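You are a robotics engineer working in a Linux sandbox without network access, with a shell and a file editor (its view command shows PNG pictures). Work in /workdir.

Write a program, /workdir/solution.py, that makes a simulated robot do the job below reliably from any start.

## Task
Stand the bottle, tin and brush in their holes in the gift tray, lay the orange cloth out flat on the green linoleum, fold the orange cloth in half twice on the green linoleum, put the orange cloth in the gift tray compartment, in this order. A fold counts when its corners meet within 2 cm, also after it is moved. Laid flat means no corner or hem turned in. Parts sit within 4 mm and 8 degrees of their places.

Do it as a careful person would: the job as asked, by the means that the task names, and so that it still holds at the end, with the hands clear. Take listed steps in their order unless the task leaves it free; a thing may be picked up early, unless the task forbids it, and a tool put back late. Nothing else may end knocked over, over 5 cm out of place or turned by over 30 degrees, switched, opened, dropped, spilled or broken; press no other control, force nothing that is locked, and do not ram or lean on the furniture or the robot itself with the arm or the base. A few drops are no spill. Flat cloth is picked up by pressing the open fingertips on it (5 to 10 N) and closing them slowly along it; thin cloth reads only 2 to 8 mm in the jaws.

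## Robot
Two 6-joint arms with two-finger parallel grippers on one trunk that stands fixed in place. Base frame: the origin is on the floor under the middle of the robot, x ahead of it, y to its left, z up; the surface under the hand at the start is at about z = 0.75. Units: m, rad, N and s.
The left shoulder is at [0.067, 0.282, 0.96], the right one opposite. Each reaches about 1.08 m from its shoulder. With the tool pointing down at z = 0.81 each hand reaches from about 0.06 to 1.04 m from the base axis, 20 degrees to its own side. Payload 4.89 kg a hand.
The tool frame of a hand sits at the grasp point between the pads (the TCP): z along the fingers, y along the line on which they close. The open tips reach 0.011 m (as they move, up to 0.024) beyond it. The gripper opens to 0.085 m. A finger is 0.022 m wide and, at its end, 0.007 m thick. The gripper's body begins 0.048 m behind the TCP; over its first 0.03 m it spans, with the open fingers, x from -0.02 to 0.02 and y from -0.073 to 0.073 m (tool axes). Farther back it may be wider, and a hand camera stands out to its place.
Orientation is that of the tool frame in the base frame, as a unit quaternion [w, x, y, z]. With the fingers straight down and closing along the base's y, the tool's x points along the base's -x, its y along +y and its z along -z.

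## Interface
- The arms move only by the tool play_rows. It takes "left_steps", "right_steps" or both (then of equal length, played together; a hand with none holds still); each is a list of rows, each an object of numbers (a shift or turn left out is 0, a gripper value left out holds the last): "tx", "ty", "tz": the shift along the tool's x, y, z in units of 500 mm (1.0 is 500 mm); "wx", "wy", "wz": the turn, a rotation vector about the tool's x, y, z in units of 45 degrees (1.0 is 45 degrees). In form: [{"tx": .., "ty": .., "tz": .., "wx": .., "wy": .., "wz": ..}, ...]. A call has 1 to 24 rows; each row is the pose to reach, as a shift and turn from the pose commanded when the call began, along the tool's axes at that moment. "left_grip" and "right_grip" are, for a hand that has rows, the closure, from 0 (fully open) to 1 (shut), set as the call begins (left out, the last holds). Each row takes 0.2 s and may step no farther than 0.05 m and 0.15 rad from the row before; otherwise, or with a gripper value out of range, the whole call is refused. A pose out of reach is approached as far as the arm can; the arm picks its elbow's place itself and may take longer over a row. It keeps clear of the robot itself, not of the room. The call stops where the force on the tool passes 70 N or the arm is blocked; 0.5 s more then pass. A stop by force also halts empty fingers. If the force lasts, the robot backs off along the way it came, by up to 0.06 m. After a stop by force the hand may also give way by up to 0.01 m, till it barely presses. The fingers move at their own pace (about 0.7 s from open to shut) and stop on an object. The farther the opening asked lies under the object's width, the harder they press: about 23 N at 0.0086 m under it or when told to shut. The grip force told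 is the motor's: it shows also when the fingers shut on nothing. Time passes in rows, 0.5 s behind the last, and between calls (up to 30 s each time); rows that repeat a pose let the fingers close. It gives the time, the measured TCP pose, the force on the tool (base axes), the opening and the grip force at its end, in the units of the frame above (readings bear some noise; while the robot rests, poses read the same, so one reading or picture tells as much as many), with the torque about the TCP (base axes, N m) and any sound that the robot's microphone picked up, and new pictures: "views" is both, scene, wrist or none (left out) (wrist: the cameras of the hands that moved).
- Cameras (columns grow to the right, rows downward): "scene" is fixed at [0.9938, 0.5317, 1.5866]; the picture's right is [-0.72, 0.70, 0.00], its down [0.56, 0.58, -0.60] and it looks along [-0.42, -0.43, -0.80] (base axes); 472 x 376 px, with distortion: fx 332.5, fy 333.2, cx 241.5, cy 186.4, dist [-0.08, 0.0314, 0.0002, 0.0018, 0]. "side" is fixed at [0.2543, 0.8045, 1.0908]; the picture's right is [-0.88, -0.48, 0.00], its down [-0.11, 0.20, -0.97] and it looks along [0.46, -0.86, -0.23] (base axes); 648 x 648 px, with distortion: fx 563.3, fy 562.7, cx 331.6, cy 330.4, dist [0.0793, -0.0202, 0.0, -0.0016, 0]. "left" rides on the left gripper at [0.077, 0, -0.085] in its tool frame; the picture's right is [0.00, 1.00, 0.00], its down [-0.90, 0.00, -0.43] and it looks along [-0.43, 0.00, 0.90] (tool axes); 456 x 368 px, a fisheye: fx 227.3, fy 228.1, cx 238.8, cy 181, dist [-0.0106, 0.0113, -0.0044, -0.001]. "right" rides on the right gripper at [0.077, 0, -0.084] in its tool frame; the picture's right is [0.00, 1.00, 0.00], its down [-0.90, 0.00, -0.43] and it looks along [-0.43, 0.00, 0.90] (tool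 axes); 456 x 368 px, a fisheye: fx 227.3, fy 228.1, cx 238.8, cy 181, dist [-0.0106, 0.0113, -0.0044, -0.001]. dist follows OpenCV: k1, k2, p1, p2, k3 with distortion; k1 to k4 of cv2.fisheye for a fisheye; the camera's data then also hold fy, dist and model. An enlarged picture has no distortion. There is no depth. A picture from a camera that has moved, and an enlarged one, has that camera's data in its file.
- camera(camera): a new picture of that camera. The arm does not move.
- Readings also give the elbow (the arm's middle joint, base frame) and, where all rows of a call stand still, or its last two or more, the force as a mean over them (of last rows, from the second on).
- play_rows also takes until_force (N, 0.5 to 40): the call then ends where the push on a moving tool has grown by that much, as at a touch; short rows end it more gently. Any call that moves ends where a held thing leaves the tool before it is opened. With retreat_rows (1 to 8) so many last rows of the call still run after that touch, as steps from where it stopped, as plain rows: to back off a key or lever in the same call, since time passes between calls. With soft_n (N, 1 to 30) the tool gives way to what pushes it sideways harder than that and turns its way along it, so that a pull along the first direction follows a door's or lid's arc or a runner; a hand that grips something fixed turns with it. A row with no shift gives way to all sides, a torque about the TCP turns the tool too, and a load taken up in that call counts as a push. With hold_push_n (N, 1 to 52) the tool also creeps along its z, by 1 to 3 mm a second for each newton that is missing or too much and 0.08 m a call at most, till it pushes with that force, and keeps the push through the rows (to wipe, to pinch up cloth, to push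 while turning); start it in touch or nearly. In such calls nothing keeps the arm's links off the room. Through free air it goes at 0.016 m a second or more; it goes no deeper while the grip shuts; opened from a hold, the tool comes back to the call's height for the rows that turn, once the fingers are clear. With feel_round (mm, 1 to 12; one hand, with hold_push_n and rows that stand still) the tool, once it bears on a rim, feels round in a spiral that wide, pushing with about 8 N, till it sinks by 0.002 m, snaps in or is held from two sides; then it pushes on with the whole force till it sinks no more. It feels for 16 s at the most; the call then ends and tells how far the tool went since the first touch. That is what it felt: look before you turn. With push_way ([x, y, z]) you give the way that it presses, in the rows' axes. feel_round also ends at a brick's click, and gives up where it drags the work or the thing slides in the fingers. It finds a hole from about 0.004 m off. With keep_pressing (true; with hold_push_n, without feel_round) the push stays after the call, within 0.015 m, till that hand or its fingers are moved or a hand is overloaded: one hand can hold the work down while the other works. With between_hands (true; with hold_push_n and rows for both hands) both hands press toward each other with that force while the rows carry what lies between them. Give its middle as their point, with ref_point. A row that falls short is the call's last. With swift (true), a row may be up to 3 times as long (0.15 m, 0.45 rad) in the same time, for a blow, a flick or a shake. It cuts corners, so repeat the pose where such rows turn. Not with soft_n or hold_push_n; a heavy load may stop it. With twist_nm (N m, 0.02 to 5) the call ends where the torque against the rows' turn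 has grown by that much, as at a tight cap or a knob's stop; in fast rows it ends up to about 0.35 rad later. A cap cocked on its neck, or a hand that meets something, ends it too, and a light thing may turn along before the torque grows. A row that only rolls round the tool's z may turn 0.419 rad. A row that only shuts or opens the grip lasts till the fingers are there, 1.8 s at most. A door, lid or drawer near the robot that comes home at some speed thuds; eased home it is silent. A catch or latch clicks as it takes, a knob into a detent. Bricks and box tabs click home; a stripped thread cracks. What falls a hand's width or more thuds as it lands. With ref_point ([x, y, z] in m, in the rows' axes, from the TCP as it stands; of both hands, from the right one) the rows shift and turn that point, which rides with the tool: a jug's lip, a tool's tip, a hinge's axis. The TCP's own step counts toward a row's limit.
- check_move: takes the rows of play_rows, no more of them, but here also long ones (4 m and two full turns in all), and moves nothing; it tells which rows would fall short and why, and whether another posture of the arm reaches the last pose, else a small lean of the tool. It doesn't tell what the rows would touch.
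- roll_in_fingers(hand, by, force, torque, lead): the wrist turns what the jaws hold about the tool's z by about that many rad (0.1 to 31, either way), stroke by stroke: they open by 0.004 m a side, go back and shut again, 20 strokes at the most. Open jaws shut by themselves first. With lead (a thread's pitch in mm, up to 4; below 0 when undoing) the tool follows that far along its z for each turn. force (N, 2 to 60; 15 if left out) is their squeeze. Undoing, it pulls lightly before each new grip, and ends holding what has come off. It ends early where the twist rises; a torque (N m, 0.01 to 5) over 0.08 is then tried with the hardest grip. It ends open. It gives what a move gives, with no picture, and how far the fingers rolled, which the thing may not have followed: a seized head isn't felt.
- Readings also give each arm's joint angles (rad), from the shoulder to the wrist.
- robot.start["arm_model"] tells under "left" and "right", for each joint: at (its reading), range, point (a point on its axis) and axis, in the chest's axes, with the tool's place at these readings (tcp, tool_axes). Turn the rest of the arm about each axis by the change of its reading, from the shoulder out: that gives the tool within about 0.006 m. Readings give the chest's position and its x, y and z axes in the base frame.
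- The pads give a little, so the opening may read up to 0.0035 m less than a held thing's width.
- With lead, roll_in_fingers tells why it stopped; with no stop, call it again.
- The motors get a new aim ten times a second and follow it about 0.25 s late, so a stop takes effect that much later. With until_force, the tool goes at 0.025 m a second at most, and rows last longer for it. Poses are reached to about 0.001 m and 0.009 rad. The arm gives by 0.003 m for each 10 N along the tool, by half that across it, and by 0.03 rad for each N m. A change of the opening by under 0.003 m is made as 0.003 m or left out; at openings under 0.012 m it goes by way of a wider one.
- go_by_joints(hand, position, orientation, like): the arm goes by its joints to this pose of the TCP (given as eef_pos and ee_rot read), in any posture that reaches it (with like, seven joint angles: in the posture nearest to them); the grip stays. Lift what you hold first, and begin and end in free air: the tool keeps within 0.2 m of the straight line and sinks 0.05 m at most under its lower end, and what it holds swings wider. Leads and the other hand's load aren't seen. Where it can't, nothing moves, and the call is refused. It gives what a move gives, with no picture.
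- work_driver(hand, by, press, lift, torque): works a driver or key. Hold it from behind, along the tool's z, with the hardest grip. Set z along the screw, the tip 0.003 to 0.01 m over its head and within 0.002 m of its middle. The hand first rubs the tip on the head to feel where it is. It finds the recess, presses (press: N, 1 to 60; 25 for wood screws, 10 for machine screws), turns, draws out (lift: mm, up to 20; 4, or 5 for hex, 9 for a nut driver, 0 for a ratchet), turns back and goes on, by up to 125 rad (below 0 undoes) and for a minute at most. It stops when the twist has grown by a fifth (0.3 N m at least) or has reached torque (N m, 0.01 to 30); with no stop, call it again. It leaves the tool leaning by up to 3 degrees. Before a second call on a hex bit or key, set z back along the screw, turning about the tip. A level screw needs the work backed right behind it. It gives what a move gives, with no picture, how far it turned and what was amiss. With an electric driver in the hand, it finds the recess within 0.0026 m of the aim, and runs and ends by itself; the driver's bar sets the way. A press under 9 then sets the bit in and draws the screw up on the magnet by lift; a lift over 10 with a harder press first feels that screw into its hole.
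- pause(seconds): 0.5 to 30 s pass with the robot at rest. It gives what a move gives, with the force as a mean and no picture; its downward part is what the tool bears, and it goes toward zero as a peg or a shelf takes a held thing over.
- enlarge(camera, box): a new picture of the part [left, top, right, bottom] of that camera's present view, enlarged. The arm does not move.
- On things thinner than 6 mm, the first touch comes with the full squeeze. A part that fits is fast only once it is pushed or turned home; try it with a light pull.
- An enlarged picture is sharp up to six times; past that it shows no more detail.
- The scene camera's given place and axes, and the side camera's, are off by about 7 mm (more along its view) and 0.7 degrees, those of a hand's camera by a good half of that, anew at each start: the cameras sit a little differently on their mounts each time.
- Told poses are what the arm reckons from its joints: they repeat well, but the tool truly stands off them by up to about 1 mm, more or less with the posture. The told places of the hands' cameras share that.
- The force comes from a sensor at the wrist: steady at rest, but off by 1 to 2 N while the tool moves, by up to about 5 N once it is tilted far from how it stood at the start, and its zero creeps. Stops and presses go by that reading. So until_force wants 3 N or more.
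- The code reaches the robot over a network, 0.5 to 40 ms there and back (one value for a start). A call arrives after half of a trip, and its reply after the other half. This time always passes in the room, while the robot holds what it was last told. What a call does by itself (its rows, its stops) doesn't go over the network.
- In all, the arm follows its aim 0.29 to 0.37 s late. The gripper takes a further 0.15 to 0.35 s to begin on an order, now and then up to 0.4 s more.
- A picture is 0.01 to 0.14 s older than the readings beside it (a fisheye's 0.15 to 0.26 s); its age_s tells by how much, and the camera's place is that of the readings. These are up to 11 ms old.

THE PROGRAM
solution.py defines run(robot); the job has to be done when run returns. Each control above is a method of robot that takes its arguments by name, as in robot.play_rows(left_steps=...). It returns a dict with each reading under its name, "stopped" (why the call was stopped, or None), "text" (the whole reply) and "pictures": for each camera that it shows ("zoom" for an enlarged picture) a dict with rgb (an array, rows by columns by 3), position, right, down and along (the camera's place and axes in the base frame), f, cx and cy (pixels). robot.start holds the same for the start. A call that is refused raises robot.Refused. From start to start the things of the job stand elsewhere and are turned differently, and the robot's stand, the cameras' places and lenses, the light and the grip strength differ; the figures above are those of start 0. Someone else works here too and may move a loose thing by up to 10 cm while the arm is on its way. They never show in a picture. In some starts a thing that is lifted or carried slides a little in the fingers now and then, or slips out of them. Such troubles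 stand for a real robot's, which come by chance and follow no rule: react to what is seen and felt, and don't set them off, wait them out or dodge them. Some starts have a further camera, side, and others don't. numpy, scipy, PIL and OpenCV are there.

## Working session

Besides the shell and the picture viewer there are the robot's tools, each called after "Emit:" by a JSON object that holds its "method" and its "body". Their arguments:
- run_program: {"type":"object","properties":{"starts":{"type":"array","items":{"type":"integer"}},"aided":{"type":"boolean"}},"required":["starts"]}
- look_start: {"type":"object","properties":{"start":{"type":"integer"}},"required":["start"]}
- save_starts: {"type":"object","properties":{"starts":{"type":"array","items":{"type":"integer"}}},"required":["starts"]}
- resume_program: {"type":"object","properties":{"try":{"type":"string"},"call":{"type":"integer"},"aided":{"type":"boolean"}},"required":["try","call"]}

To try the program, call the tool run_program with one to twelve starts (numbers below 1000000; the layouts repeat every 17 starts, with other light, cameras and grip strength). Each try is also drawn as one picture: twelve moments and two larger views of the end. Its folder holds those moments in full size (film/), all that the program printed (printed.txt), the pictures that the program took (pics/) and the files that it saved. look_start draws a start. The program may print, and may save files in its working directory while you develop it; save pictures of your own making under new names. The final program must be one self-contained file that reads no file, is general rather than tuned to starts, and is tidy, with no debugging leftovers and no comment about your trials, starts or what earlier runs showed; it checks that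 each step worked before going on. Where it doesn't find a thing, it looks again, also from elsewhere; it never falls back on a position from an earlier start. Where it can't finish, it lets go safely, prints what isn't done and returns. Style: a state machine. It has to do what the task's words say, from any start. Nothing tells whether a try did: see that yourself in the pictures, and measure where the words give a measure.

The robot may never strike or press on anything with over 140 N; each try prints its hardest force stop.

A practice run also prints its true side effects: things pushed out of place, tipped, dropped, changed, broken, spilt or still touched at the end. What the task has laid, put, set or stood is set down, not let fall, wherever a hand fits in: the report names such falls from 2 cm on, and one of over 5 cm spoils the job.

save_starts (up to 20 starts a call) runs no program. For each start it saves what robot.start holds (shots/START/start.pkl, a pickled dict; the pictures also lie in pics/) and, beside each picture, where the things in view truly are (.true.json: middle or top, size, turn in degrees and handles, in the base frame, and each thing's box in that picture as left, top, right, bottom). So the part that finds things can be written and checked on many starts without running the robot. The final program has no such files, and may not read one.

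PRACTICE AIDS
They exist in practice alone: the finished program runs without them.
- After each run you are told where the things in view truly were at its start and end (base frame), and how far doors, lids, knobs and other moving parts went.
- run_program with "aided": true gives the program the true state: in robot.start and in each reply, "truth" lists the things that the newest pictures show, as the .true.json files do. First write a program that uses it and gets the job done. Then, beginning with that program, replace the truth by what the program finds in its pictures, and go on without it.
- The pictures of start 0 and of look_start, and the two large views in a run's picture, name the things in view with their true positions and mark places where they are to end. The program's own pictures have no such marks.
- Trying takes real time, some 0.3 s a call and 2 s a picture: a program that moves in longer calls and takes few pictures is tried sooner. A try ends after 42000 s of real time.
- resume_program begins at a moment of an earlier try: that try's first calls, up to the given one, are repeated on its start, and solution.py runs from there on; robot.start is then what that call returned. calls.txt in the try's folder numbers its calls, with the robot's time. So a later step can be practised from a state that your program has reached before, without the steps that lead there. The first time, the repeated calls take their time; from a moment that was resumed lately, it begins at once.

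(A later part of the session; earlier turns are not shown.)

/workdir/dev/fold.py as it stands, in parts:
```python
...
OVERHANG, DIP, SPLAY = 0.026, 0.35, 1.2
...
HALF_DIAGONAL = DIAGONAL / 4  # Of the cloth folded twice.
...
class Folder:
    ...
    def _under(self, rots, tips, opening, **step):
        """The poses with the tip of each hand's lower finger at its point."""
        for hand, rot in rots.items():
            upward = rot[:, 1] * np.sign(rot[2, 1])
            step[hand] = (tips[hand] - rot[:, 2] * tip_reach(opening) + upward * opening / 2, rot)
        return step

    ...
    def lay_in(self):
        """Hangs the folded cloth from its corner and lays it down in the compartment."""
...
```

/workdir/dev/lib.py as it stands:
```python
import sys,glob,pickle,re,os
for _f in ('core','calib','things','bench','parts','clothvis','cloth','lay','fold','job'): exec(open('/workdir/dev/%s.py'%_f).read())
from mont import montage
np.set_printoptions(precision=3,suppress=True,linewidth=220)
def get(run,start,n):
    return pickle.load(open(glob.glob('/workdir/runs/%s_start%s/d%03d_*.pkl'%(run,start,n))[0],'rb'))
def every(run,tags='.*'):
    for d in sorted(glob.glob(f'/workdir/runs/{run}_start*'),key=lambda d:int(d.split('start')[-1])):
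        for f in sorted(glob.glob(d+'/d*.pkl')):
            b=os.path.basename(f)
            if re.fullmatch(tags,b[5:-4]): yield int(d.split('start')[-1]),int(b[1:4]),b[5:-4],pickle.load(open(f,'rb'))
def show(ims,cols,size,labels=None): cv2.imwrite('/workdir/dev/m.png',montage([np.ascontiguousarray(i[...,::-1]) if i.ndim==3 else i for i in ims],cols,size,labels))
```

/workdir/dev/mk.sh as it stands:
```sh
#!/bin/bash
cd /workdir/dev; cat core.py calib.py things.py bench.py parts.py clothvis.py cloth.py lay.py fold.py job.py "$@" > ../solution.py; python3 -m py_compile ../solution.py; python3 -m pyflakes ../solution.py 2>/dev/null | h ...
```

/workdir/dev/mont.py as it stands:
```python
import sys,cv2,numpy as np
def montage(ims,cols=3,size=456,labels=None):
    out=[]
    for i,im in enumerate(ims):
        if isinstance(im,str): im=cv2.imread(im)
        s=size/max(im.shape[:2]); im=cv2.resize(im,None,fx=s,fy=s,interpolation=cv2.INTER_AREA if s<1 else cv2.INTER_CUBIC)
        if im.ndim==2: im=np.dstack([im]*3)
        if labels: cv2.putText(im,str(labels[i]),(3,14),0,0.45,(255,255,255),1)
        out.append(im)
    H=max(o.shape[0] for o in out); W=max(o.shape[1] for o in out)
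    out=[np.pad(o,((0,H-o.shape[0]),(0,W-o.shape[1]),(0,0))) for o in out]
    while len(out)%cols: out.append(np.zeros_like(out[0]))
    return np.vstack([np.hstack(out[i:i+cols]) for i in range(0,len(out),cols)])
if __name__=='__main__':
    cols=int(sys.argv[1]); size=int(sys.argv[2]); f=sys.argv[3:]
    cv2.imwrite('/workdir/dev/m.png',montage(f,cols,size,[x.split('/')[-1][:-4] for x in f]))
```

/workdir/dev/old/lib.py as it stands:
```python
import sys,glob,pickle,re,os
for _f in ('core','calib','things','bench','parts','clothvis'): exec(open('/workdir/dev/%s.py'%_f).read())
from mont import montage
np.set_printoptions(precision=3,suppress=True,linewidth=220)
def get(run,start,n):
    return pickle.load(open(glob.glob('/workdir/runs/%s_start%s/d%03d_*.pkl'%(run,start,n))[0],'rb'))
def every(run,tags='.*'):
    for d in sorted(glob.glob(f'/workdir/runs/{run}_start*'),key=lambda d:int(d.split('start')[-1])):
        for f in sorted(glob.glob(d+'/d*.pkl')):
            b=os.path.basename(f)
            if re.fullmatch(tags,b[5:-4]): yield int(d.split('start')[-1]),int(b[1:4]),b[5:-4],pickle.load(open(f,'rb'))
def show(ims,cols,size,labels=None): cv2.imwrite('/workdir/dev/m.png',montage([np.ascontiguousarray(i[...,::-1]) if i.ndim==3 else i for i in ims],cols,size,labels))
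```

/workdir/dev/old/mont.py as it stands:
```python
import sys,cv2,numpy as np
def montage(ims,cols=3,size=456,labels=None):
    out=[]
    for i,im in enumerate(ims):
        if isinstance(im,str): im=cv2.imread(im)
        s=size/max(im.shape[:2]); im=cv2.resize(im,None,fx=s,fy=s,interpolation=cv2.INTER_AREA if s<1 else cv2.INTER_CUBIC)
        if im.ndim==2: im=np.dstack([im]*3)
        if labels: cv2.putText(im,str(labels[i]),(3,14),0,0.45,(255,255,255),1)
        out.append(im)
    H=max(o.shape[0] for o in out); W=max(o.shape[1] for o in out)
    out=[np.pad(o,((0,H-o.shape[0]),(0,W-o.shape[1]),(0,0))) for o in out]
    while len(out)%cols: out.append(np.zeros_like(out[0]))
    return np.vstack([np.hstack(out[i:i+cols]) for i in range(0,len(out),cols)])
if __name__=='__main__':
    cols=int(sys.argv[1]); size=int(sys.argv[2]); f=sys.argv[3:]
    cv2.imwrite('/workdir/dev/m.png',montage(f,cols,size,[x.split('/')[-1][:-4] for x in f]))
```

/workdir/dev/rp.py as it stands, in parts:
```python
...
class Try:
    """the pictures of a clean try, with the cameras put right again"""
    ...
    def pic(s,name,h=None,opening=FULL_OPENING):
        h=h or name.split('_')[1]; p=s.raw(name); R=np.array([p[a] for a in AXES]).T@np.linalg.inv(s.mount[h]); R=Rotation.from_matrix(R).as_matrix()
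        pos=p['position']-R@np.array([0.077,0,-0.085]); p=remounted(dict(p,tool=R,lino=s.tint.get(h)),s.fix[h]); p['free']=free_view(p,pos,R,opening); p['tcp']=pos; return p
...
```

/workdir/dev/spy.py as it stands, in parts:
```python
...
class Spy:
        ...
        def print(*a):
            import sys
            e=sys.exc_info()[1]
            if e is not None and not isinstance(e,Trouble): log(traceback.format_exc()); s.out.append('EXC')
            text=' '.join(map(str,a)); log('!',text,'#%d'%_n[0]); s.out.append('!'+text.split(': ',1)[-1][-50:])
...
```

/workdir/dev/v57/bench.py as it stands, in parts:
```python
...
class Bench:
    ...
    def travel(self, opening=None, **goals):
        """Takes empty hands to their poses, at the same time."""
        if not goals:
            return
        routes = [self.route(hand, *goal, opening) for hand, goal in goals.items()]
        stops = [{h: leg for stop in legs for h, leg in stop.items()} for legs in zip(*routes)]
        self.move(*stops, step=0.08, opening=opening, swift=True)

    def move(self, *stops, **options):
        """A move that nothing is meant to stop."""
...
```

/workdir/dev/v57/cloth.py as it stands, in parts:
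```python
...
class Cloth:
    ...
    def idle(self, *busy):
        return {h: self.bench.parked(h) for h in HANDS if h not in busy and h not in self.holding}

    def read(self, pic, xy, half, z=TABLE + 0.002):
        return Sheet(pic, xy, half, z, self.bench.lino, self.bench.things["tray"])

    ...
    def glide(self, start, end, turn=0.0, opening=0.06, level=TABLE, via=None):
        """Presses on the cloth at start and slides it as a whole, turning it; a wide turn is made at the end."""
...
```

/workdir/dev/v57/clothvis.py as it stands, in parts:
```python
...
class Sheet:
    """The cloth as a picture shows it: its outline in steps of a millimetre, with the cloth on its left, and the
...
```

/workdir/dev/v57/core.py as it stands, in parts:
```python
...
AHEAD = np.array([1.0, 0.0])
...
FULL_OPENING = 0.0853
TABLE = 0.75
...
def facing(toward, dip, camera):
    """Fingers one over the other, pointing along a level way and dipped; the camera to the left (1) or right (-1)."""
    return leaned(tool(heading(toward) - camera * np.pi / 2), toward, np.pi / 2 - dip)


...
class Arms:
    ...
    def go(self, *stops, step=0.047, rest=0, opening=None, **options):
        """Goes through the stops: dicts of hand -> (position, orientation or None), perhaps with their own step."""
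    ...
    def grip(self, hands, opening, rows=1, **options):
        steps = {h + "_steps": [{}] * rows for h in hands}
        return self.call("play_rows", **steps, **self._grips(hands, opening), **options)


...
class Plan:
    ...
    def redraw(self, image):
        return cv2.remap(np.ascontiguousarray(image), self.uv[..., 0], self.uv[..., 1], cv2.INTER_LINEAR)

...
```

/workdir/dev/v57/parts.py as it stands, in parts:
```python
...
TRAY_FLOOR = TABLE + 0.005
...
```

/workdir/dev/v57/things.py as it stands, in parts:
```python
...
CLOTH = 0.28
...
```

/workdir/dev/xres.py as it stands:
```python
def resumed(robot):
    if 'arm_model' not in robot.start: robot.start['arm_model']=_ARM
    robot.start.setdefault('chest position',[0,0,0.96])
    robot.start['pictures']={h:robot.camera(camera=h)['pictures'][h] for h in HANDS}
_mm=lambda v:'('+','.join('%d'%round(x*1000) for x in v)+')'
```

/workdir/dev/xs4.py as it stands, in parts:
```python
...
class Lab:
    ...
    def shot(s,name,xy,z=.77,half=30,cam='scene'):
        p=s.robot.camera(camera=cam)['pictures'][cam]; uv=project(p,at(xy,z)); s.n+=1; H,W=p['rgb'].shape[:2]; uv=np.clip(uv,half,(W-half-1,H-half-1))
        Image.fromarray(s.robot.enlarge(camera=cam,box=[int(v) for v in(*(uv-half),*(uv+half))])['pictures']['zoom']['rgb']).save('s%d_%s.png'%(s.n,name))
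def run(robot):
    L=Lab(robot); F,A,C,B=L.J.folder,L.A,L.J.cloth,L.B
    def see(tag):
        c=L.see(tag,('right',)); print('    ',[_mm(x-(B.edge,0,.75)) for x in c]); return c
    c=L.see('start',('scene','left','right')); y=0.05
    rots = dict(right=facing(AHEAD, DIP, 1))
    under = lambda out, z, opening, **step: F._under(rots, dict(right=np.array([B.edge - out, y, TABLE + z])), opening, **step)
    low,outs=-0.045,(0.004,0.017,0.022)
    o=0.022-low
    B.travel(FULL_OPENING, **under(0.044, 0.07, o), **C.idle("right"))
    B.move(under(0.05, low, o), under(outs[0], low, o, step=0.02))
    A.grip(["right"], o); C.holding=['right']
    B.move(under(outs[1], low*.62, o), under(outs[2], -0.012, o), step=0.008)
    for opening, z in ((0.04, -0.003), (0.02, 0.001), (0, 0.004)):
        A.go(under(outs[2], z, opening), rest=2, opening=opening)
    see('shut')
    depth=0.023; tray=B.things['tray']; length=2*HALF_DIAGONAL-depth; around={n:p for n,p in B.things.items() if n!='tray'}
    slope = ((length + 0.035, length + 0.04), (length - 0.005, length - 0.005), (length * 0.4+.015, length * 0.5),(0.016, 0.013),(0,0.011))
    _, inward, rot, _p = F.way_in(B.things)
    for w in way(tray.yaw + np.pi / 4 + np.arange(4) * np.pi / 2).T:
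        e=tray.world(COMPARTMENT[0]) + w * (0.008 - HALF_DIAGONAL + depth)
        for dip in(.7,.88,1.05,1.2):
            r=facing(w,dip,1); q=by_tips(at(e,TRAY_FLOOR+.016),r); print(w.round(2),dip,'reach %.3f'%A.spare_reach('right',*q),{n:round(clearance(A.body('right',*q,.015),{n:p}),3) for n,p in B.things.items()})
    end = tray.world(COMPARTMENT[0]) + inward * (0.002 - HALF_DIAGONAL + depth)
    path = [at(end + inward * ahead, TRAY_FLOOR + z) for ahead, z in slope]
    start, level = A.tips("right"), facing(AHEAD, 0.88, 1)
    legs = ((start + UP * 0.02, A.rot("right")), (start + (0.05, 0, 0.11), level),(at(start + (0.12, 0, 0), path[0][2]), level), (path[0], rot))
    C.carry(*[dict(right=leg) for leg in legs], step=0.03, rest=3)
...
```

```bash
cd /workdir/dev; cat clothvis.py; ls /workdir /workdir/tries 2>/dev/null | tail -30
```

```text
# ---------------------------------------------------------------- seeing the cloth

DIAGONAL = CLOTH * np.sqrt(2)

Hold = namedtuple("Hold", "xy inward flaw")


def fit_line(points):
    middle = points.mean(0)
    direction = np.linalg.svd(points - middle, full_matrices=False)[2][0]
    return middle, direction * np.sign(direction @ (points[-1] - points[0]))


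def cloth_mask(plan, pic, lino, tray):
    """The largest orange patch of a plan; on the linoleum a paler tint will do than over the wooden tray."""
    red, yellow, bright = np.moveaxis(plan.redraw(tints(pic["rgb"])) - pic["lino"], -1, 0)
    on_lino = outside(plan.xy, (LINO, LINO), lino) < -0.004
    oak = np.minimum(*(outside(tray.local(plan.crossings(z)), TRAY_HALF) for z in (TABLE, TRAY_TOP))) < 0.008
    least = np.where(oak, np.where(bright > -0.05, 0.88, 1.25), np.where(on_lino, 0.62, 0.88))
    warm = (red + yellow > least) & (yellow > 0.15) & plan.seen
    labels, count = ndimage.label(ndimage.binary_opening(warm))
    orange = ndimage.sum((red > 0.62) & (yellow > 0.45) & (bright > -0.35), labels, np.arange(count + 1))
    orange[0] = 0
    disc = cv2.getStructuringElement(cv2.MORPH_ELLIPSE, (2 * int(0.006 / plan.cell) + 1,) * 2)
    mask = cv2.morphologyEx((labels == np.argmax(orange)).astype(np.uint8), cv2.MORPH_CLOSE, disc)
    return ndimage.binary_fill_holes(mask) & (orange.max() * plan.cell ** 2 > 0.002)


class Corner:
    """A place where the cloth's outline turns sharply; its hems are the two ways along the outline."""

    def __init__(self, sheet, index):
        self.index, runs = index, [sheet.straight_run(index, sense) for sense in (1, -1)]
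        (a, u), (b, v) = [fit_line(sheet.stretch(index, sense * 3, sense * min(run, 34)))
                          for sense, run in zip((1, -1), runs)]
        tip = a + u * np.linalg.lstsq(np.c_[u, -v], b - a, rcond=None)[0][0]
        self.blunt = float(np.linalg.norm(sheet.line - tip, axis=1).min())
        self.xy = tip if self.blunt < 0.004 else sheet.line[index]
        self.hems, self.inward, self.run = (u, v), unit(u + v), min(runs) / 1000
        self.angle = float(np.arccos(np.clip(u @ v, -1, 1)))
        patch = self.xy + lattice([(0.003, 0.03)] * 2, 0.002) @ np.array([u, v])
        self.shading = float(np.std(sheet.plan.sample(sheet.bright, patch)))
        self.flaw = (abs(self.angle - np.pi / 2) / 0.25 + max(0, self.blunt - 0.002) / 0.0015
                     + self.shading / 0.08 + max(0, 0.05 - self.run) / 0.02)


class Sheet:
    """The cloth as a picture shows it: its outline in steps of a millimetre, with the cloth on its left, and the
    quadrangle nearest to that, with its sides, what is cut off its corners and how far the outline bulges from it."""

    def __init__(self, pic, centre, half, z, lino, tray):
        self.plan = plan = Plan(pic, centre, half, z)
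        self.mask = cloth_mask(plan, pic, lino, tray)
        self.area = float(self.mask.sum()) * plan.cell ** 2
        if not self.area:
            raise NotSeen("the cloth is not in the picture")
        self.bright = plan.redraw(tints(pic["rgb"], 1.5)[..., 2])
        border = max(cv2.findContours(self.mask.astype(np.uint8), cv2.RETR_EXTERNAL, cv2.CHAIN_APPROX_NONE)[0], key=len)
        line = ndimage.gaussian_filter1d(plan.place(border[:, 0]), 1.0, axis=0, mode="wrap")
        if np.sum(line[:, 0] * np.roll(line[:, 1], -1) - line[:, 1] * np.roll(line[:, 0], -1)) < 0:
            line = line[::-1]
        line = np.vstack([line, line[:1]])
        run = np.r_[0, np.cumsum(np.linalg.norm(np.diff(line, axis=0), axis=1))]
        self.line = np.stack([np.interp(np.arange(0, run[-1], 0.001), run, line[:, k]) for k in (0, 1)], -1)
        self.middle = plan.xy[self.mask].mean(0)
        self.hidden = plan.sample(ndimage.minimum_filter(plan.seen, 9, mode="constant"), self.line) < 0.5
        ahead, behind = np.roll(self.line, -12, 0) - self.line, self.line - np.roll(self.line, 12, 0)
        turn = np.arctan2(behind[:, 0] * ahead[:, 1] - behind[:, 1] * ahead[:, 0], np.sum(ahead * behind, 1))
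        sharp = (turn > 0.6) & (turn == ndimage.maximum_filter1d(turn, 21, mode="wrap")) & ~self.hidden
        self.corners = [Corner(self, int(i)) for i in np.flatnonzero(sharp)]
        self.quad = self._quad()
        sides = np.roll(self.quad, -1, 0) - self.quad
        self.sides = np.linalg.norm(sides, axis=1)
        self.skew = wrap(heading(sides[0] - sides[2] - across(sides[1] - sides[3])), np.pi / 2)
        self.cuts = np.array([np.linalg.norm(self.line - xy, axis=1).min() for xy in self.quad])
        depths = [(self.line - xy) @ across(unit(side)) for xy, side in zip(self.quad, sides)]
        self.bulge = np.abs(np.min(depths, 0)).max()

    def stretch(self, index, first, last):
        """A piece of the outline, counted from index."""
        return self.line[(index + np.arange(first, last, np.sign(last - first))) % len(self.line)]

    def straight_run(self, index, sense):
        """For how many millimetres from index on the outline stays near a straight chord."""
        best = 8
        for count in range(12, min(300, len(self.line) // 2), 4):
            part = self.stretch(index, 3 * sense, count * sense)
            if np.abs((part - part[0]) @ across(unit(part[-1] - part[0]))).max() > 0.002 + count * 2.7e-5:
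                break
            best = count
        return best

    def _quad(self):
        """Where the sides of a four-sided outline would meet, against the clock from the near right corner."""
        box = cv2.boxPoints(cv2.minAreaRect(self.line.astype(np.float32) * 1000)) / 1000
        box = box[np.argsort([heading(p - box.mean(0)) for p in box])]
        corners = []
        for k, point in enumerate(box):
            ways, offsets = [unit(box[(k + sense) % 4] - point) for sense in (1, -1)], []
            for u, v in (ways, ways[::-1]):
                along, deep = (self.line - point) @ u, (self.line - point) @ v
                near = deep[(0.018 < along) & (along < 0.07) & (deep < 0.04)]
                offsets.append(v * (np.median(near) if len(near) else 0.04))
            corners.append(point + sum(offsets))
        return np.array(corners)

    def is_spread(self):
        """Whether the cloth lies mostly open, in four sides."""
        return self.area > 0.6 * CLOTH ** 2 and self.sides.min() > 0.6 * CLOTH and self.sides.max() < CLOTH + 0.02

    def is_open(self):
        """Whether the cloth lies as a square, though a corner or hem may be turned in."""
        return self.area > 0.84 * CLOTH ** 2 and self.sides.min() > CLOTH - 0.04 and self.sides.max() < CLOTH + 0.012

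    def is_flat(self, play):
        """Whether no corner or hem is turned in; the play allows for creases, which shorten the cloth a little."""
        whole = self.area > (0.945 - 4 * play) * CLOTH ** 2 and self.sides.min() > CLOTH - 0.011 - play
        straight = max(self.cuts.max(), self.bulge) < 0.0065 + play / 2
        return self.is_open() and whole and straight and not self.hidden.any()

    def is_folded(self, length, width, play=0.0):
        """Whether the outline is that of a rectangle whose layers cover one another."""
        sides = np.sort(self.sides)
        fits = lambda two, size: size - 0.018 - play < two[0] and two[1] < size + 0.009 + play
        whole = self.area > 0.86 * (length - play) * (width - play)
        return whole and fits(sides[:2], width) and fits(sides[2:], length)

    def corner_near(self, xy, out):
        """The place of a corner near xy whose hems run along x and y and face the ways that the signs of out give."""
        along = np.roll(self.line, -4, 0) - np.roll(self.line, 4, 0)
        outward, corner = -across(along.T).T / 0.008 * out, np.array(xy)
        for reach in (0.08, 0.045):
            near = ~self.hidden & (np.linalg.norm(self.line - corner, axis=1) < reach)
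            for axis in (0, 1):
                hem = self.line[near & (outward[:, axis] > 0.88), axis]
                if len(hem) > 12:
                    corner[axis] = np.median(hem)
        return corner

    def holds(self):
        """Places at which to take hold: the corners and, as a last choice, other outermost points of the outline."""
        holds = [Hold(c.xy, c.inward, min(c.flaw, 5)) for c in self.corners]
        hull = cv2.convexHull(self.line.astype(np.float32) * 1000)
        for index in range(0, len(self.line), 25):
            xy, along = fit_line(self.stretch(index, -14, 15))
            outermost = cv2.pointPolygonTest(hull, tuple(xy * 1000), True) < 6
            if outermost and not self.hidden[index] and all(norm(xy - hold.xy) > 0.02 for hold in holds):
                holds.append(Hold(self.line[index], across(along), 7))
        return holds

    def hems(self):
        """Hems that lie out between two clean corners, the best first; of each the corner to the left comes first."""
        hems = []
        for left in self.corners:
            for right in self.corners:
                span = left.xy - right.xy
                in_line = min(max(u @ unit(span) for u in right.hems), max(-u @ unit(span) for u in left.hems))
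                doubt = max(left.flaw, right.flaw) + (CLOTH - norm(span)) / 0.02
                abreast = CLOTH - 0.05 < norm(span) < CLOTH + 0.015 and span[1] > 0.6 * norm(span)
                if abreast and in_line > 0.9 and doubt < 4:
                    hems.append((doubt - 5 * (left.xy + right.xy)[0], len(hems), left, right))
        return [hem[2:] for hem in sorted(hems)]
/workdir:
__pycache__
dev
pics
runs
shots
solution.py
start0
```

```bash
cd /workdir/dev; python3 - <<'E'
s=open('xs4.py').read()
head=s[:s.index('def run(robot):')]
open('xs5.py','w').write(head+'''def run(robot):
    L=Lab(robot); F,A,C,B=L.J.folder,L.A,L.J.cloth,L.B
    def see(tag):
        c=L.see(tag,('right',)); print('    ',[_mm(x-(B.edge,0,.75)) for x in c]); return c
    c=L.see('start',('scene','left','right')); y=max(0.05,B.lino[1]+.05); print('    ',[_mm(x-(B.edge,0,.75)) for x in c])
    mid=np.array([B.edge+HALF_DIAGONAL-0.046,y]); C.seen_at=mid
    C.glide(mid,mid+(0.008,0),0,0.05); c=L.see('back',('scene','left','right')); print('    ',[_mm(x-(B.edge,0,.75)) for x in c])
    rots = dict(right=facing(AHEAD, DIP, 1))
    under = lambda out, z, opening, **step: F._under(rots, dict(right=np.array([B.edge - out, y, TABLE + z])), opening, **step)
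    low,outs=-0.042,(0.005,0.009,0.014)
    o=0.022-low
    B.travel(FULL_OPENING, **under(0.044, 0.07, o), **C.idle("right"))
    B.move(under(0.05, low, o), under(outs[0], low, o, step=0.02))
    A.grip(["right"], o); C.holding=['right']; see('in')
    B.move(under(outs[1], -0.024, o), under(outs[2], -0.010, o), step=0.008); see('swept')
    for opening, z in ((0.04, -0.003), (0.02, 0.001), (0, 0.004)):
        A.go(under(outs[2], z, opening), rest=2, opening=opening)
    c=see('shut'); L.shot('shut',c.mean(0)[:2],.75,40)
    F.lay_in(); c=see('end'); L.shot('end',c.mean(0)[:2],.76,40)
''')
E
./mk.sh xres.py xarm.py xs5.py
```

```text
(no output)
```

Emit:
{"method": "resume_program", "body": {"try": "057_start147", "call": 398, "aided": true}}

```text
start 147: the program ran to its end; ended at 681 s after 37 calls; force stops 0; side effects: none; picture: runs/059_start147/film.png
truly, at the start (base frame, m): oak gift tray middle [0.821, -0.21, 0.765], turned 11.0 degrees; oil bottle middle [0.614, -0.441, 0.794], turned -101.0 degrees; beeswax tin middle [0.581, -0.224, 0.765], turned -125.0 degrees; wax brush middle [0.648, -0.333, 0.77], turned 178.0 degrees; orange cloth middle [0.68, 0.31, 0.766], its own corners [[0.617, 0.234, 0.751], [0.677, 0.29, 0.751], [0.69, 0.426, 0.751], [0.699, 0.245, 0.752]], 21% lying open; green linoleum top [0.74, 0.02, 0.75], turned -90.0 degrees; gift tray compartment top [0.814, -0.177, 0.755], turned 11.0 degrees; walnut finial middle [0.72, -0.58, 0.993], turned -90.0 degrees; crest rail middle [0.72, -0.64, 0.968], turned -90.0 degrees; chair spindle middle [0.72, -0.61, 0.904], turned -90.0 degrees; chair spindle middle [0.72, -0.64, 0.904], turned -90.0 degrees; walnut finial middle [0.72, -0.7, 0.993], turned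 -90.0 degrees; doll chair middle [0.67, -0.64, 0.871], turned -90.0 degrees; chair spindle middle [0.72, -0.67, 0.904], turned -90.0 degrees
truly, at the end (base frame, m): oak gift tray middle [0.823, -0.209, 0.765], turned 11.0 degrees; oil bottle middle [0.773, -0.323, 0.802], turned -99.0 degrees; beeswax tin middle [0.834, -0.31, 0.783], turned -124.0 degrees; wax brush middle [0.906, -0.297, 0.782], turned -169.0 degrees; orange cloth middle [0.815, -0.175, 0.759], its own corners [[0.739, -0.125, 0.765], [0.74, -0.131, 0.757], [0.735, -0.126, 0.761], [0.741, -0.121, 0.759]], 27% lying open; green linoleum top [0.74, 0.02, 0.75], turned -90.0 degrees; gift tray compartment top [0.816, -0.177, 0.755], turned 11.0 degrees; scrap tray middle [0.91, -0.47, 0.765], turned -90.0 degrees
start z (-9,-33,-18,-17) all (36,27) w85.3
     ['(-42,73,-9)', '(-16,66,-33)', '(-38,67,-18)', '(-35,75,-17)']
back z (3,-27,-6,-6) all (37,22) w50.5
     ['(-37,73,3)', '(-16,68,-27)', '(-36,68,-6)', '(-33,76,-6)']
in z (3,-27,-6,-6) all (37,22) w64.5 (4,-1,-46) (-1,-22,-16) (-1,-9,-42) (7,-8,-39)
     ['(-37,73,3)', '(-16,68,-27)', '(-36,68,-6)', '(-33,76,-6)']
swept z (5,-3,-2,-2) all (19,17) w64.5 (3,-26,-26) (-3,-28,-9) (-2,-32,-23) (6,-31,-21)
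     ['(-37,73,5)', '(-21,67,-3)', '(-36,68,-2)', '(-34,76,-2)']
shut z (15,7,12,13) all (18,16) w4.0 (4,1,-25) (-3,-2,-10) (-1,-2,-23) (7,-1,-23)
     ['(-37,73,15)', '(-23,66,7)', '(-35,68,12)', '(-35,76,13)']
end z (15,7,11,9) all (10,10) w14.9 (1,-62,80) (-4,-64,89) (-2,-67,82) (5,-67,85)
     ['(208,-125,15)', '(209,-131,7)', '(204,-126,11)', '(210,-121,9)']
```

```bash
cd /workdir/dev; cat rp.py; cat t63.py; ls ../runs | tail -30
```

```text
from lib import *
import json
class Try:
    """the pictures of a clean try, with the cameras put right again"""
    def __init__(s,run,start):
        s.dir=f'/workdir/runs/{run}_start{start}/pics/'; s.files=[os.path.basename(f)[:-4] for f in sorted(glob.glob(s.dir+'*.png'))]
        s.mount={}; s.fix={h:np.zeros(6) for h in HANDS}; s.tint={}
        for h in HANDS:
            p=s.raw('000_'+h); s.mount[h]=DOWN.T@np.array([p[a] for a in AXES]).T
        sc=s.raw('000_scene'); sc['lino']=lino_tint(dict(sc,free=np.ones(sc['rgb'].shape[:2],bool)),(0.75,0),(0.25,0.45)); sc['free']=np.ones(sc['rgb'].shape[:2],bool)
        s.lino=locate('lino',[sc],(0.75,0.0),(0.25,0.4),cell=0.005)[0].xy
        rest=[f for f in s.files if int(f[:3])>3][:12]
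        for k,h in enumerate(HANDS):
            c=s.lino+((-0.02,0.24) if h=='left' else (-0.04,-0.34))
            s.fix[h],n=mount_error([s.pic(rest[4*i+2*k+1],h) for i in range(3)],c,0.2)
            wide=[s.pic(rest[4*i+2*k],h) for i in range(3)]
            s.tint[h]=np.median([lino_tint(p,s.lino,0.17) for p in wide],0)
            if h=='left': s.lino=np.median([fit_edges('lino',dict(p,lino=s.tint[h]),Pose(s.lino),(0.04,0.015,0.004))[0].xy for p in wide],0)
    def raw(s,name):
        p={k:(np.array(v) if isinstance(v,list) else v) for k,v in json.load(open(s.dir+name+'.json')).items()}
        p['rgb']=np.ascontiguousarray(cv2.imread(s.dir+name+'.png')[...,::-1]); return p
    def pic(s,name,h=None,opening=FULL_OPENING):
        h=h or name.split('_')[1]; p=s.raw(name); R=np.array([p[a] for a in AXES]).T@np.linalg.inv(s.mount[h]); R=Rotation.from_matrix(R).as_matrix()
        pos=p['position']-R@np.array([0.077,0,-0.085]); p=remounted(dict(p,tool=R,lino=s.tint.get(h)),s.fix[h]); p['free']=free_view(p,pos,R,opening); p['tcp']=pos; return p
    def sheet(s,name,xy,half,h='left',opening=FULL_OPENING,z=TABLE+.002):
        return Sheet(s.pic(name,h,opening),xy,half,z,s.lino,Pose((0.8,-0.6),0))
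from rp import *
# the last cloth views of each try of a run
run=sys.argv[1]; ims=[];lab=[]
for d in sorted(glob.glob(f'/workdir/runs/{run}_start*')):
    st=d.split('start')[-1]
    if len(sys.argv)>2 and st not in sys.argv[2:]: continue
    F=sorted(glob.glob(d+'/pics/*.png')); k=max(i for i in range(len(F)-1) if F[i].endswith('left.png') and F[i+1].endswith('right.png'))
    pick=[f for f in F[k+2:] if f.endswith('zoom.png')]
    for f in pick[:2]+[pick[-4]]+sorted(glob.glob(d+'/film/*'))[-1:]:
        ims.append(cv2.imread(f)[...,::-1]); lab.append(st+' '+os.path.basename(f)[:-4])
show(ims,4,400,lab)
047_start136
047_start137
047_start138
047_start139
047_start140
047_start141
047_start142
048_start139
049_start139
050_start139
051_start135
052_start135
053_start135
054_start135
055_start135
056_start135
057_start143
057_start144
057_start145
057_start146
057_start147
057_start148
057_start149
057_start150
057_start151
057_start152
057_start153
057_start154
058_start147
059_start147
```

```bash
cd /workdir/dev; export PYTHONPATH=$PYTHONPATH:/workdir/dev:/workdir; cat lib.py | head -30; for s in 147 148; do ls ../runs/057_start$s/pics/*.png | tail -14 | xargs -n1 basename | tr '\n' ' '; echo; tail -30 ../runs/057_start$s/calls.txt | cut -c1-110; done
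```

```text
import sys,glob,pickle,re,os
for _f in ('core','calib','things','bench','parts','clothvis','cloth','lay','fold','job'): exec(open('/workdir/dev/%s.py'%_f).read())
from mont import montage
np.set_printoptions(precision=3,suppress=True,linewidth=220)
def get(run,start,n):
    return pickle.load(open(glob.glob('/workdir/runs/%s_start%s/d%03d_*.pkl'%(run,start,n))[0],'rb'))
def every(run,tags='.*'):
    for d in sorted(glob.glob(f'/workdir/runs/{run}_start*'),key=lambda d:int(d.split('start')[-1])):
        for f in sorted(glob.glob(d+'/d*.pkl')):
            b=os.path.basename(f)
            if re.fullmatch(tags,b[5:-4]): yield int(d.split('start')[-1]),int(b[1:4]),b[5:-4],pickle.load(open(f,'rb'))
def show(ims,cols,size,labels=None): cv2.imwrite('/workdir/dev/m.png',montage([np.ascontiguousarray(i[...,::-1]) if i.ndim==3 else i for i in ims],cols,size,labels))
412_right.png 418_zoom.png 426_zoom.png 434_right.png 436_right.png 444_right.png 460_right.png 462_zoom.png 464_right.png 466_zoom.png 469_right.png 471_zoom.png 473_right.png 475_zoom.png 
399 650.4 s play_rows
400 653.1 s play_rows
401 654.4 s play_rows
402 656.3 s play_rows
403 657.5 s play_rows
404 658.8 s play_rows
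405 660.1 s play_rows
406 665.6 s play_rows
407 667.0 s play_rows
408 670.1 s play_rows
409 671.4 s play_rows
410 672.6 s play_rows
411 673.7 s play_rows
412 676.1 s play_rows
413 676.4 s camera
414 679.3 s play_rows
415 679.6 s enlarge
416 681.8 s play_rows
417 682.1 s camera
418 684.1 s play_rows
419 684.5 s enlarge
420 685.8 s play_rows
421 686.1 s camera
422 687.1 s play_rows
423 687.4 s enlarge
424 689.1 s play_rows
425 689.4 s camera
426 690.5 s play_rows
427 690.8 s enlarge
428 693.1 s play_rows
324_right.png 330_zoom.png 339_zoom.png 346_right.png 349_right.png 357_right.png 373_right.png 375_zoom.png 377_right.png 379_zoom.png 381_right.png 383_zoom.png 386_right.png 388_zoom.png 
316 511.7 s play_rows
317 513.5 s play_rows
318 515.0 s play_rows
319 516.9 s play_rows
320 518.1 s play_rows
321 520.0 s play_rows
322 521.3 s play_rows
323 526.9 s play_rows
324 528.8 s play_rows
325 531.8 s play_rows
326 533.1 s play_rows
327 534.3 s play_rows
328 535.4 s play_rows
329 537.3 s play_rows
330 537.6 s camera
331 539.5 s play_rows
332 539.9 s enlarge
333 541.5 s play_rows
334 541.8 s camera
335 542.9 s play_rows
336 543.2 s enlarge
337 544.5 s play_rows
338 544.8 s camera
339 545.7 s play_rows
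340 546.0 s enlarge
341 547.5 s play_rows
342 547.8 s camera
343 548.7 s play_rows
344 549.0 s enlarge
345 551.3 s play_rows
```

```bash
cd /workdir/dev; export PYTHONPATH=$PYTHONPATH:/workdir/dev:/workdir; cat > t64.py <<'E'
from rp import *
from multiprocessing import Pool
class Oak:
    def local(s,xy): return xy*0
def one(d):
    run,st=os.path.basename(d).split('_start')
    try:
        T=Try(run,st); name=[f for f in T.files if f.endswith('zoom')][-4]
        p=T.pic(name,'right'); z=TRAY_FLOOR+.008
        xy=(p['position']+p['along']*(z-p['position'][2])/p['along'][2])[:2]
        s=Sheet(p,xy,0.15,z,T.lino,Oak())
        hull=cv2.convexHull(s.line.astype(np.float32)*1000)
        dent=max(cv2.pointPolygonTest(hull,tuple(map(float,q*1000)),True) for q in s.line[::2])
        im=np.ascontiguousarray(s.plan.redraw(p['rgb'].astype(np.float32)).clip(0,255).astype(np.uint8))
        im[s.mask^ndimage.binary_erosion(s.mask)]=(0,0,255)
        inner=ndimage.binary_erosion(s.mask,iterations=4)
        return st,'%s area %.3f sides %s cuts %s bulge %.1f dent %.1f shade %.3f'%(st,s.area/(CLOTH/2)**2,(s.sides*1e3).round(),(s.cuts*1e3).round(1),s.bulge*1e3,dent,s.bright[inner].std()),im
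    except Exception as e: return st,'%s %r'%(st,e),np.zeros((9,9,3),np.uint8)
R=Pool(8).map(one,sorted(sum([glob.glob(f'/workdir/runs/{r}_start*') for r in sys.argv[1:]],[])))
for r in R: print(r[1])
show([r[2] for r in R],6,300,[r[0] for r in R])
E
timeout 500 python3 t64.py 047 057
```

```text
131 area 0.949 sides [135. 134. 135. 135.] cuts [1.4 0.3 0.9 0.8] bulge 5.3 dent 4.9 shade 0.027
132 area 0.968 sides [138. 137. 134. 138.] cuts [3.3 0.7 0.3 4.4] bulge 4.0 dent 5.4 shade 0.070
133 area 0.984 sides [135. 139. 135. 142.] cuts [3.2 0.7 1.7 9.1] bulge 6.5 dent 4.1 shade 0.054
134 area 0.958 sides [135. 136. 138. 135.] cuts [1.3 0.4 5.7 1.6] bulge 6.3 dent 6.4 shade 0.051
135 area 0.988 sides [144. 135. 140. 136.] cuts [14.1  1.1  0.5  3.4] bulge 10.1 dent 4.2 shade 0.041
136 area 0.902 sides [135. 133. 134. 133.] cuts [ 1.5  0.   2.7 21.9] bulge 15.7 dent 3.7 shade 0.019
137 area 1.019 sides [140. 136. 146. 137.] cuts [1.2 1.1 4.3 7. ] bulge 5.4 dent 6.9 shade 0.052
138 area 0.954 sides [137. 138. 133. 138.] cuts [2.6 2.3 5.1 5.9] bulge 5.3 dent 4.3 shade 0.086
139 area 0.988 sides [137. 139. 135. 141.] cuts [1.3 2.3 4.1 5.4] bulge 4.6 dent 4.5 shade 0.035
140 area 0.969 sides [138. 138. 136. 136.] cuts [9.3 1.6 1.  2.8] bulge 6.5 dent 3.3 shade 0.063
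141 area 0.956 sides [135. 135. 137. 134.] cuts [1.5 1.5 2.7 4. ] bulge 6.3 dent 5.5 shade 0.024
142 area 1.016 sides [143. 137. 144. 138.] cuts [2.5 7.9 4.7 2.3] bulge 5.5 dent 2.6 shade 0.037
143 area 0.963 sides [140. 136. 140. 136.] cuts [17.5  4.5  0.4  4.2] bulge 13.0 dent 2.8 shade 0.044
144 area 0.977 sides [134. 140. 135. 142.] cuts [0.6 1.6 3.7 8.6] bulge 6.6 dent 2.8 shade 0.099
145 area 0.979 sides [142. 135. 140. 135.] cuts [6.3 4.6 0.4 4.2] bulge 4.4 dent 3.8 shade 0.058
146 area 0.951 sides [136. 134. 137. 134.] cuts [1.6 1.4 3.3 1. ] bulge 5.9 dent 5.3 shade 0.046
147 area 1.010 sides [142. 134. 142. 140.] cuts [ 4.2  2.4  2.5 11.2] bulge 8.5 dent 9.7 shade 0.029
148 area 0.946 sides [133. 136. 135. 135.] cuts [2.1 1.4 5.9 2. ] bulge 8.8 dent 8.9 shade 0.031
149 area 0.979 sides [136. 139. 135. 140.] cuts [3.2 1.9 3.8 2.9] bulge 2.7 dent 2.6 shade 0.026
150 area 0.951 sides [134. 137. 134. 137.] cuts [7.  1.8 1.5 3.8] bulge 5.5 dent 3.4 shade 0.029
151 area 0.974 sides [135. 139. 136. 138.] cuts [1.5 0.1 1.9 3.9] bulge 2.8 dent 2.0 shade 0.044
152 area 0.959 sides [139. 136. 139. 135.] cuts [17.8  4.2  0.6  2.8] bulge 13.5 dent 3.2 shade 0.051
153 area 0.952 sides [138. 135. 143. 134.] cuts [ 1.4  0.2 13.6 18.7] bulge 13.1 dent 5.3 shade 0.047
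154 area 0.982 sides [138. 135. 140. 138.] cuts [2.9 2.4 2.6 3.8] bulge 3.6 dent 4.2 shade 0.017
```

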